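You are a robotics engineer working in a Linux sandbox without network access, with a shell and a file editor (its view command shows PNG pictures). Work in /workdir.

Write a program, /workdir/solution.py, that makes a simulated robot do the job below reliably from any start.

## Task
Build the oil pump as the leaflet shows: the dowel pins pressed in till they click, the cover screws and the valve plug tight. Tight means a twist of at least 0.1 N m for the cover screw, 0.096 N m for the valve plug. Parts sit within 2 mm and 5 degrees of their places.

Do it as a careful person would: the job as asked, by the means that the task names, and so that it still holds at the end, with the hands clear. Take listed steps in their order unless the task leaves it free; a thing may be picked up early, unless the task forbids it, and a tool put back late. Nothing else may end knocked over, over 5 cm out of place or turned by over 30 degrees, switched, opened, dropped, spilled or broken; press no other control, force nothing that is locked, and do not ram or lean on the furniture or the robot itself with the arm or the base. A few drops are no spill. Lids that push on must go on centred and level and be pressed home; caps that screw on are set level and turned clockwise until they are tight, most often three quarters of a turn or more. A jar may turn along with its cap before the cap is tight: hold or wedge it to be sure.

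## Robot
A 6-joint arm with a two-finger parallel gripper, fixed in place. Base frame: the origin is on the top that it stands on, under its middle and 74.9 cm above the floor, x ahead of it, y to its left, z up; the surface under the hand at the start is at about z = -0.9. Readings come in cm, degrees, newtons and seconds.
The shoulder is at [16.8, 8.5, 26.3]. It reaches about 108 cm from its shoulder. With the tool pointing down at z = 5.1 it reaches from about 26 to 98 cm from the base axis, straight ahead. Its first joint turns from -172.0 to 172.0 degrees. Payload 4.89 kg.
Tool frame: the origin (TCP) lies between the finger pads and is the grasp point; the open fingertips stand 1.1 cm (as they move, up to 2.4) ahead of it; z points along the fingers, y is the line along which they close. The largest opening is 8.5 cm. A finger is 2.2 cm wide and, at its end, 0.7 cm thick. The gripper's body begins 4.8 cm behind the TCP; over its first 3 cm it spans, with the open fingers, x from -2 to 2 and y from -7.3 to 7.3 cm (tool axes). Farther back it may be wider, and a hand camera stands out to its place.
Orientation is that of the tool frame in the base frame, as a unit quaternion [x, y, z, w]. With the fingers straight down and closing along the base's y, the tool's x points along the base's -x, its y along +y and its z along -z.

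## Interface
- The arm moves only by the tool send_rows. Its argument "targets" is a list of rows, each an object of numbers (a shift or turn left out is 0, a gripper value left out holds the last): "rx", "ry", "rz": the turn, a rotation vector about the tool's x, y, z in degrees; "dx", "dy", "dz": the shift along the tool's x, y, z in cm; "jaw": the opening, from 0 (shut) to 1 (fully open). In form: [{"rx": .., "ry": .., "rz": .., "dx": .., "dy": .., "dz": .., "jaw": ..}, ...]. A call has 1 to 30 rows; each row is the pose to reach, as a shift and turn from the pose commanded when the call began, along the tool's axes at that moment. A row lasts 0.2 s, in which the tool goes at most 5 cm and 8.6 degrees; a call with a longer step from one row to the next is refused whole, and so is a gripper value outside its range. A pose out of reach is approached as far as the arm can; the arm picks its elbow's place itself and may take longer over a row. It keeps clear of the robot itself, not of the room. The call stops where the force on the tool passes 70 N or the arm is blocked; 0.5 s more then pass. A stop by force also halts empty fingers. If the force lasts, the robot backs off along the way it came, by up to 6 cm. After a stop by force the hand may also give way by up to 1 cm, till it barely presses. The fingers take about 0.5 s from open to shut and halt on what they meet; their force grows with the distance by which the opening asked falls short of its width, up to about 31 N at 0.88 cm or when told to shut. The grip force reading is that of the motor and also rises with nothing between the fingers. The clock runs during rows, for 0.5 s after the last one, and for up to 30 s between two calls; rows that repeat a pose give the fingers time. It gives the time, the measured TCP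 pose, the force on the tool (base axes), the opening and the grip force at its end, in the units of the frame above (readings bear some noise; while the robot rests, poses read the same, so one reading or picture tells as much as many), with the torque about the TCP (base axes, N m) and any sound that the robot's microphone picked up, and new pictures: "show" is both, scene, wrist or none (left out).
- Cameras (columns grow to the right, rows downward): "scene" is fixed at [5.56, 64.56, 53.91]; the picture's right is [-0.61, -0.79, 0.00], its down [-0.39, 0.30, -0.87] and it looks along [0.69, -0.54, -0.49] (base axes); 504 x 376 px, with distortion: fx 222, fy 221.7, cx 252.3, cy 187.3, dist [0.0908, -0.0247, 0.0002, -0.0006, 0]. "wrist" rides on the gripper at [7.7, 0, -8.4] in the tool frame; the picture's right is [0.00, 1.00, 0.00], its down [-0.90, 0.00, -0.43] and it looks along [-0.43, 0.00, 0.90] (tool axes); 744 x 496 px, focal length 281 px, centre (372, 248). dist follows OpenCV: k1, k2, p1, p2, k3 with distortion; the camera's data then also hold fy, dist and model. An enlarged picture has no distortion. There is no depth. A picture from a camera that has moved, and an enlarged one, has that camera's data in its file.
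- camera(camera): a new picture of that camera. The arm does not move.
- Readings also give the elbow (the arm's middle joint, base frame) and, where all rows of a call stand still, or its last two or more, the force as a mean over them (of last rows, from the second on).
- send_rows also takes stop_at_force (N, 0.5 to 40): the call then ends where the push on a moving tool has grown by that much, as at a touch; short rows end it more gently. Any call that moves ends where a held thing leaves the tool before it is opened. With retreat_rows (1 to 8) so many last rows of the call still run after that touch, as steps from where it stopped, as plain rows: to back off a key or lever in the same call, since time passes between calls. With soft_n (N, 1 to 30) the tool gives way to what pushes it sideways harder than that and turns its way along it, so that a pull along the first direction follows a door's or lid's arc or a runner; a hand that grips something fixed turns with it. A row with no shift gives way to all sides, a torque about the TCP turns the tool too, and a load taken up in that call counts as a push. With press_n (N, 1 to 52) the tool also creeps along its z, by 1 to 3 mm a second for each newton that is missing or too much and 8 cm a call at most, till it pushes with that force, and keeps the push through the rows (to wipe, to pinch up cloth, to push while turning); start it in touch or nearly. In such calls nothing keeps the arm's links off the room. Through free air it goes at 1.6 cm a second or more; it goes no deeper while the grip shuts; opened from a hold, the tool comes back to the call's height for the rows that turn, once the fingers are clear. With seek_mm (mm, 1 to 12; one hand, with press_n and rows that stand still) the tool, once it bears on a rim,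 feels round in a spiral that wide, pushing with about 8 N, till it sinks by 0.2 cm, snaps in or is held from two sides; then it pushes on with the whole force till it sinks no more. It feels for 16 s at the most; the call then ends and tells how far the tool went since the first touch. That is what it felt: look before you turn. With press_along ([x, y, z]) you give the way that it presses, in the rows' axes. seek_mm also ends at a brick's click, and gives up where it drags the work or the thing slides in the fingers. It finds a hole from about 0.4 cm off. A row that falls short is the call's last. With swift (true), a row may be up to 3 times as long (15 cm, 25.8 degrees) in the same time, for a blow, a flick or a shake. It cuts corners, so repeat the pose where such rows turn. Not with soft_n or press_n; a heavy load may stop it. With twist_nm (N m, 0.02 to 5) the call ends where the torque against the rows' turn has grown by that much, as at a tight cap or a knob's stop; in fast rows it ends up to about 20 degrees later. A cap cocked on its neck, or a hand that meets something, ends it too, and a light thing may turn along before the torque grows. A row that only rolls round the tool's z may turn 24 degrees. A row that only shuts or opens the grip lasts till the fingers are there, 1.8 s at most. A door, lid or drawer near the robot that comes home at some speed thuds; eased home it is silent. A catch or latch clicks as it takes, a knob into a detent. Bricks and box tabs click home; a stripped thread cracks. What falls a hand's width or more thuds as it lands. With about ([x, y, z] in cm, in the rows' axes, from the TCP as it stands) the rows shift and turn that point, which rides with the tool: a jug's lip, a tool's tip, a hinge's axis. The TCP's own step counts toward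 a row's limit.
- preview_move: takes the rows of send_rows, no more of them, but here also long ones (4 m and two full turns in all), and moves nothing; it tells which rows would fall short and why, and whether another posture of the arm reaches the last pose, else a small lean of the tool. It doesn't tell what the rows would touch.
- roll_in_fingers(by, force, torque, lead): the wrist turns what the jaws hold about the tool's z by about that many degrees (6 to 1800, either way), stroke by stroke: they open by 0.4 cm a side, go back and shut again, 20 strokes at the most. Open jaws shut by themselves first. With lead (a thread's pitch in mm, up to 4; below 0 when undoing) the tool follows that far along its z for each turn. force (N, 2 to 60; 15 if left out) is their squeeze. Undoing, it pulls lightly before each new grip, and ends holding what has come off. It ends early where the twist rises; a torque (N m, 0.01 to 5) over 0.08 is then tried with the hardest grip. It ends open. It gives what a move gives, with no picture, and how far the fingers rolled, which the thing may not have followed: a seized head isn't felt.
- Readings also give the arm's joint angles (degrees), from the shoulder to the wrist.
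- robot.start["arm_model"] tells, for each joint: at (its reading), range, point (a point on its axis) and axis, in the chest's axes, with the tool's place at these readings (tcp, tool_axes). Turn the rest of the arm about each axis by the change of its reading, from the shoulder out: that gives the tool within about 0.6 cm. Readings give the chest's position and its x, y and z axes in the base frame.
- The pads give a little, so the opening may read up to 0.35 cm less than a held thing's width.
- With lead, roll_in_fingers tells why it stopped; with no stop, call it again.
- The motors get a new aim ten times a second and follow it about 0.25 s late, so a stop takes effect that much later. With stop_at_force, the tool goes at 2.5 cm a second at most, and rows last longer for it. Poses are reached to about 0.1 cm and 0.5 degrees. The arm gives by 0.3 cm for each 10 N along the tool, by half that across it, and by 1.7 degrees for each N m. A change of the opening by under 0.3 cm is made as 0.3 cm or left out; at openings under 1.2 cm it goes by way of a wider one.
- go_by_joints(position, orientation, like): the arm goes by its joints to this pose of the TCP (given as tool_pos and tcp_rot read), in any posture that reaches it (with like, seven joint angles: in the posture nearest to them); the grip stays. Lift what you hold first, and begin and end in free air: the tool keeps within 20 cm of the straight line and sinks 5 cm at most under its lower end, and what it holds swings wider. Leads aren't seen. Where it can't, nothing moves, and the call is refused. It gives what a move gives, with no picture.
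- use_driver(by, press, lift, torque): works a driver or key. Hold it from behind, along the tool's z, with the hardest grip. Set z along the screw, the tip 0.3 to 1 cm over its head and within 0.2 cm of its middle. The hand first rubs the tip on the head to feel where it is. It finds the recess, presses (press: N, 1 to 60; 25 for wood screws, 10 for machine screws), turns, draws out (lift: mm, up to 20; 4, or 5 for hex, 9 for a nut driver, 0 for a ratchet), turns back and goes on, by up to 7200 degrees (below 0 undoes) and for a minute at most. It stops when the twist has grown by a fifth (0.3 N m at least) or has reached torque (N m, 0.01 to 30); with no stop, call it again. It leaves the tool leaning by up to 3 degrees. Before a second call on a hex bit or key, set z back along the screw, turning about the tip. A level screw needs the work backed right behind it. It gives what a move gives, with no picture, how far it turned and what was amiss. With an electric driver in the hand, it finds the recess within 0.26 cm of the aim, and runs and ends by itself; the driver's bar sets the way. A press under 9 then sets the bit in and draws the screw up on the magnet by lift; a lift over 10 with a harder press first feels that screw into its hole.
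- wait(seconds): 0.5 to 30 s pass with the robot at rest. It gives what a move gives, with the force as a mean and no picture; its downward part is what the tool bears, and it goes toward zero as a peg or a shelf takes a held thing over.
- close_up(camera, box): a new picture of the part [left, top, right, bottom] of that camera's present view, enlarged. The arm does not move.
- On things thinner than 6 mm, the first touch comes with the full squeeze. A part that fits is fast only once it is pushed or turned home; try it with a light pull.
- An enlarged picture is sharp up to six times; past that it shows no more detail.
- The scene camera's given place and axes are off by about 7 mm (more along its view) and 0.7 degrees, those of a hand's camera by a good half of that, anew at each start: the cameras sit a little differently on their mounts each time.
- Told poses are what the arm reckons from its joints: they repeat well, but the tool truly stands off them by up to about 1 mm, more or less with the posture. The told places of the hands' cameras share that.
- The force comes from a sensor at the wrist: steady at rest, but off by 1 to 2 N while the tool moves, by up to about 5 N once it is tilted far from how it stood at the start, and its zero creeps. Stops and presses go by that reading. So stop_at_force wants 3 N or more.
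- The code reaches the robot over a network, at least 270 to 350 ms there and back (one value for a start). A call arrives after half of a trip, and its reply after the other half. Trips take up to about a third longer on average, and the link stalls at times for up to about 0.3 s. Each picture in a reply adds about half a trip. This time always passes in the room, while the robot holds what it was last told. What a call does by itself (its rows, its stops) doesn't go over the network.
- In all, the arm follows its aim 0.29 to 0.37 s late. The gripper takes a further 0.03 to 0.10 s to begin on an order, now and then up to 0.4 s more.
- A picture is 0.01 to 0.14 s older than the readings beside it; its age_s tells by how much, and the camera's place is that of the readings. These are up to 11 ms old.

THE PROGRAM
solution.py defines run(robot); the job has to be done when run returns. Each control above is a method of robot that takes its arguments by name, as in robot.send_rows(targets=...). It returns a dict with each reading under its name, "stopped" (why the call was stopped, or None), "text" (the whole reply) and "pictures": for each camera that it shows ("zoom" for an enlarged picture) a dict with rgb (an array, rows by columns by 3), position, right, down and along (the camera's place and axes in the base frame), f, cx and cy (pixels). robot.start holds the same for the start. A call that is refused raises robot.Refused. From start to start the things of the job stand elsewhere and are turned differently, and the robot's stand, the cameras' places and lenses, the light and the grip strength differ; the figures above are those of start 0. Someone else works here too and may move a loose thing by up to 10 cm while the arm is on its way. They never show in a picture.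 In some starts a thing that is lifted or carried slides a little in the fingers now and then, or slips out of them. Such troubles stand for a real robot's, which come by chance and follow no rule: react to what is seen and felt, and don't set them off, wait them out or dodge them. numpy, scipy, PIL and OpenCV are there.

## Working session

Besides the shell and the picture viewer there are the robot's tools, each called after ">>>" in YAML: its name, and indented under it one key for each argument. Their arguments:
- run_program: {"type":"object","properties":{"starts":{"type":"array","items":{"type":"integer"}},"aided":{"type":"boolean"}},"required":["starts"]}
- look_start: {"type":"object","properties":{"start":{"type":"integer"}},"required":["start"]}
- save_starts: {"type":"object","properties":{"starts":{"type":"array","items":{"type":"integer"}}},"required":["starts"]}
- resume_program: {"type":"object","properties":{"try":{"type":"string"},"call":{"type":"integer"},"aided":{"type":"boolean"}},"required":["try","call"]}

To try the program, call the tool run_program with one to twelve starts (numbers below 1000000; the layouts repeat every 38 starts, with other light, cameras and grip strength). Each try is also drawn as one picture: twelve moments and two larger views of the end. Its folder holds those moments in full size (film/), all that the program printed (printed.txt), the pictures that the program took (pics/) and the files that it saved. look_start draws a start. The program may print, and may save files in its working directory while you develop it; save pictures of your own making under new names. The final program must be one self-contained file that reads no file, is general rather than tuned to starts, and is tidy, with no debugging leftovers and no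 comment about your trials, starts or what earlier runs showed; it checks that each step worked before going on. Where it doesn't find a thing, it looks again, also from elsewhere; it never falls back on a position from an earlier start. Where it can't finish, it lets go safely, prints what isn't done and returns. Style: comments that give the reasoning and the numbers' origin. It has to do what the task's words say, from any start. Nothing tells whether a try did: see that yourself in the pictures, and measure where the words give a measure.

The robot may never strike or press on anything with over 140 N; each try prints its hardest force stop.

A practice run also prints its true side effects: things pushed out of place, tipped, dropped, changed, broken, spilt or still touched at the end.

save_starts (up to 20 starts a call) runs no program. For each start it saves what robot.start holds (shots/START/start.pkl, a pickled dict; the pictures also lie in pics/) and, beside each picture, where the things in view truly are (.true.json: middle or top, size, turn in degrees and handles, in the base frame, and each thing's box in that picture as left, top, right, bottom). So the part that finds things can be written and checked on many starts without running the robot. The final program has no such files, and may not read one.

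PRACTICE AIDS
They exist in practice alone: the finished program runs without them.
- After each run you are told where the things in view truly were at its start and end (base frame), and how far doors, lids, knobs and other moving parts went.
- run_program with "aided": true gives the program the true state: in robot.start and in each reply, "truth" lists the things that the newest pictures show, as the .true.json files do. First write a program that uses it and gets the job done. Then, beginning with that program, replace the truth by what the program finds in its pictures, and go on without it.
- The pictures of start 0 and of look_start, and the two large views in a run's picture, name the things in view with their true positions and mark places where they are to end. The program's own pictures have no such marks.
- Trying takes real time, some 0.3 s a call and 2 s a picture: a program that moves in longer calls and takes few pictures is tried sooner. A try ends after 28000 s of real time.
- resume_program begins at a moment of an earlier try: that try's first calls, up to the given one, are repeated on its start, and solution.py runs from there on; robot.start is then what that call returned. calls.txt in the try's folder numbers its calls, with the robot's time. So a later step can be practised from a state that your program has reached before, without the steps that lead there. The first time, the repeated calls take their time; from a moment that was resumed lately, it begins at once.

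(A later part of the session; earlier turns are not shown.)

View /workdir/pics/v3.png

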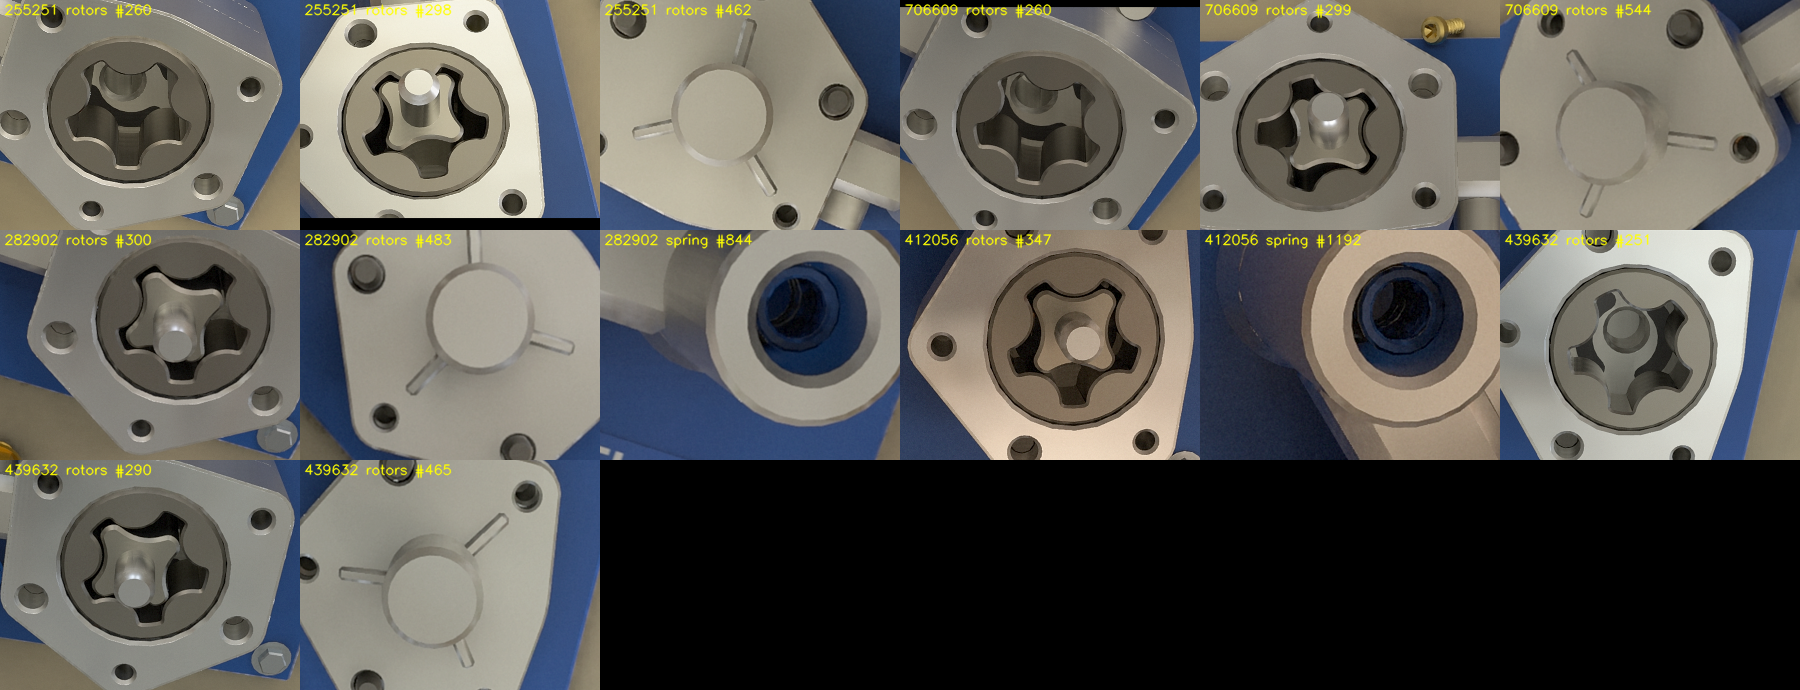

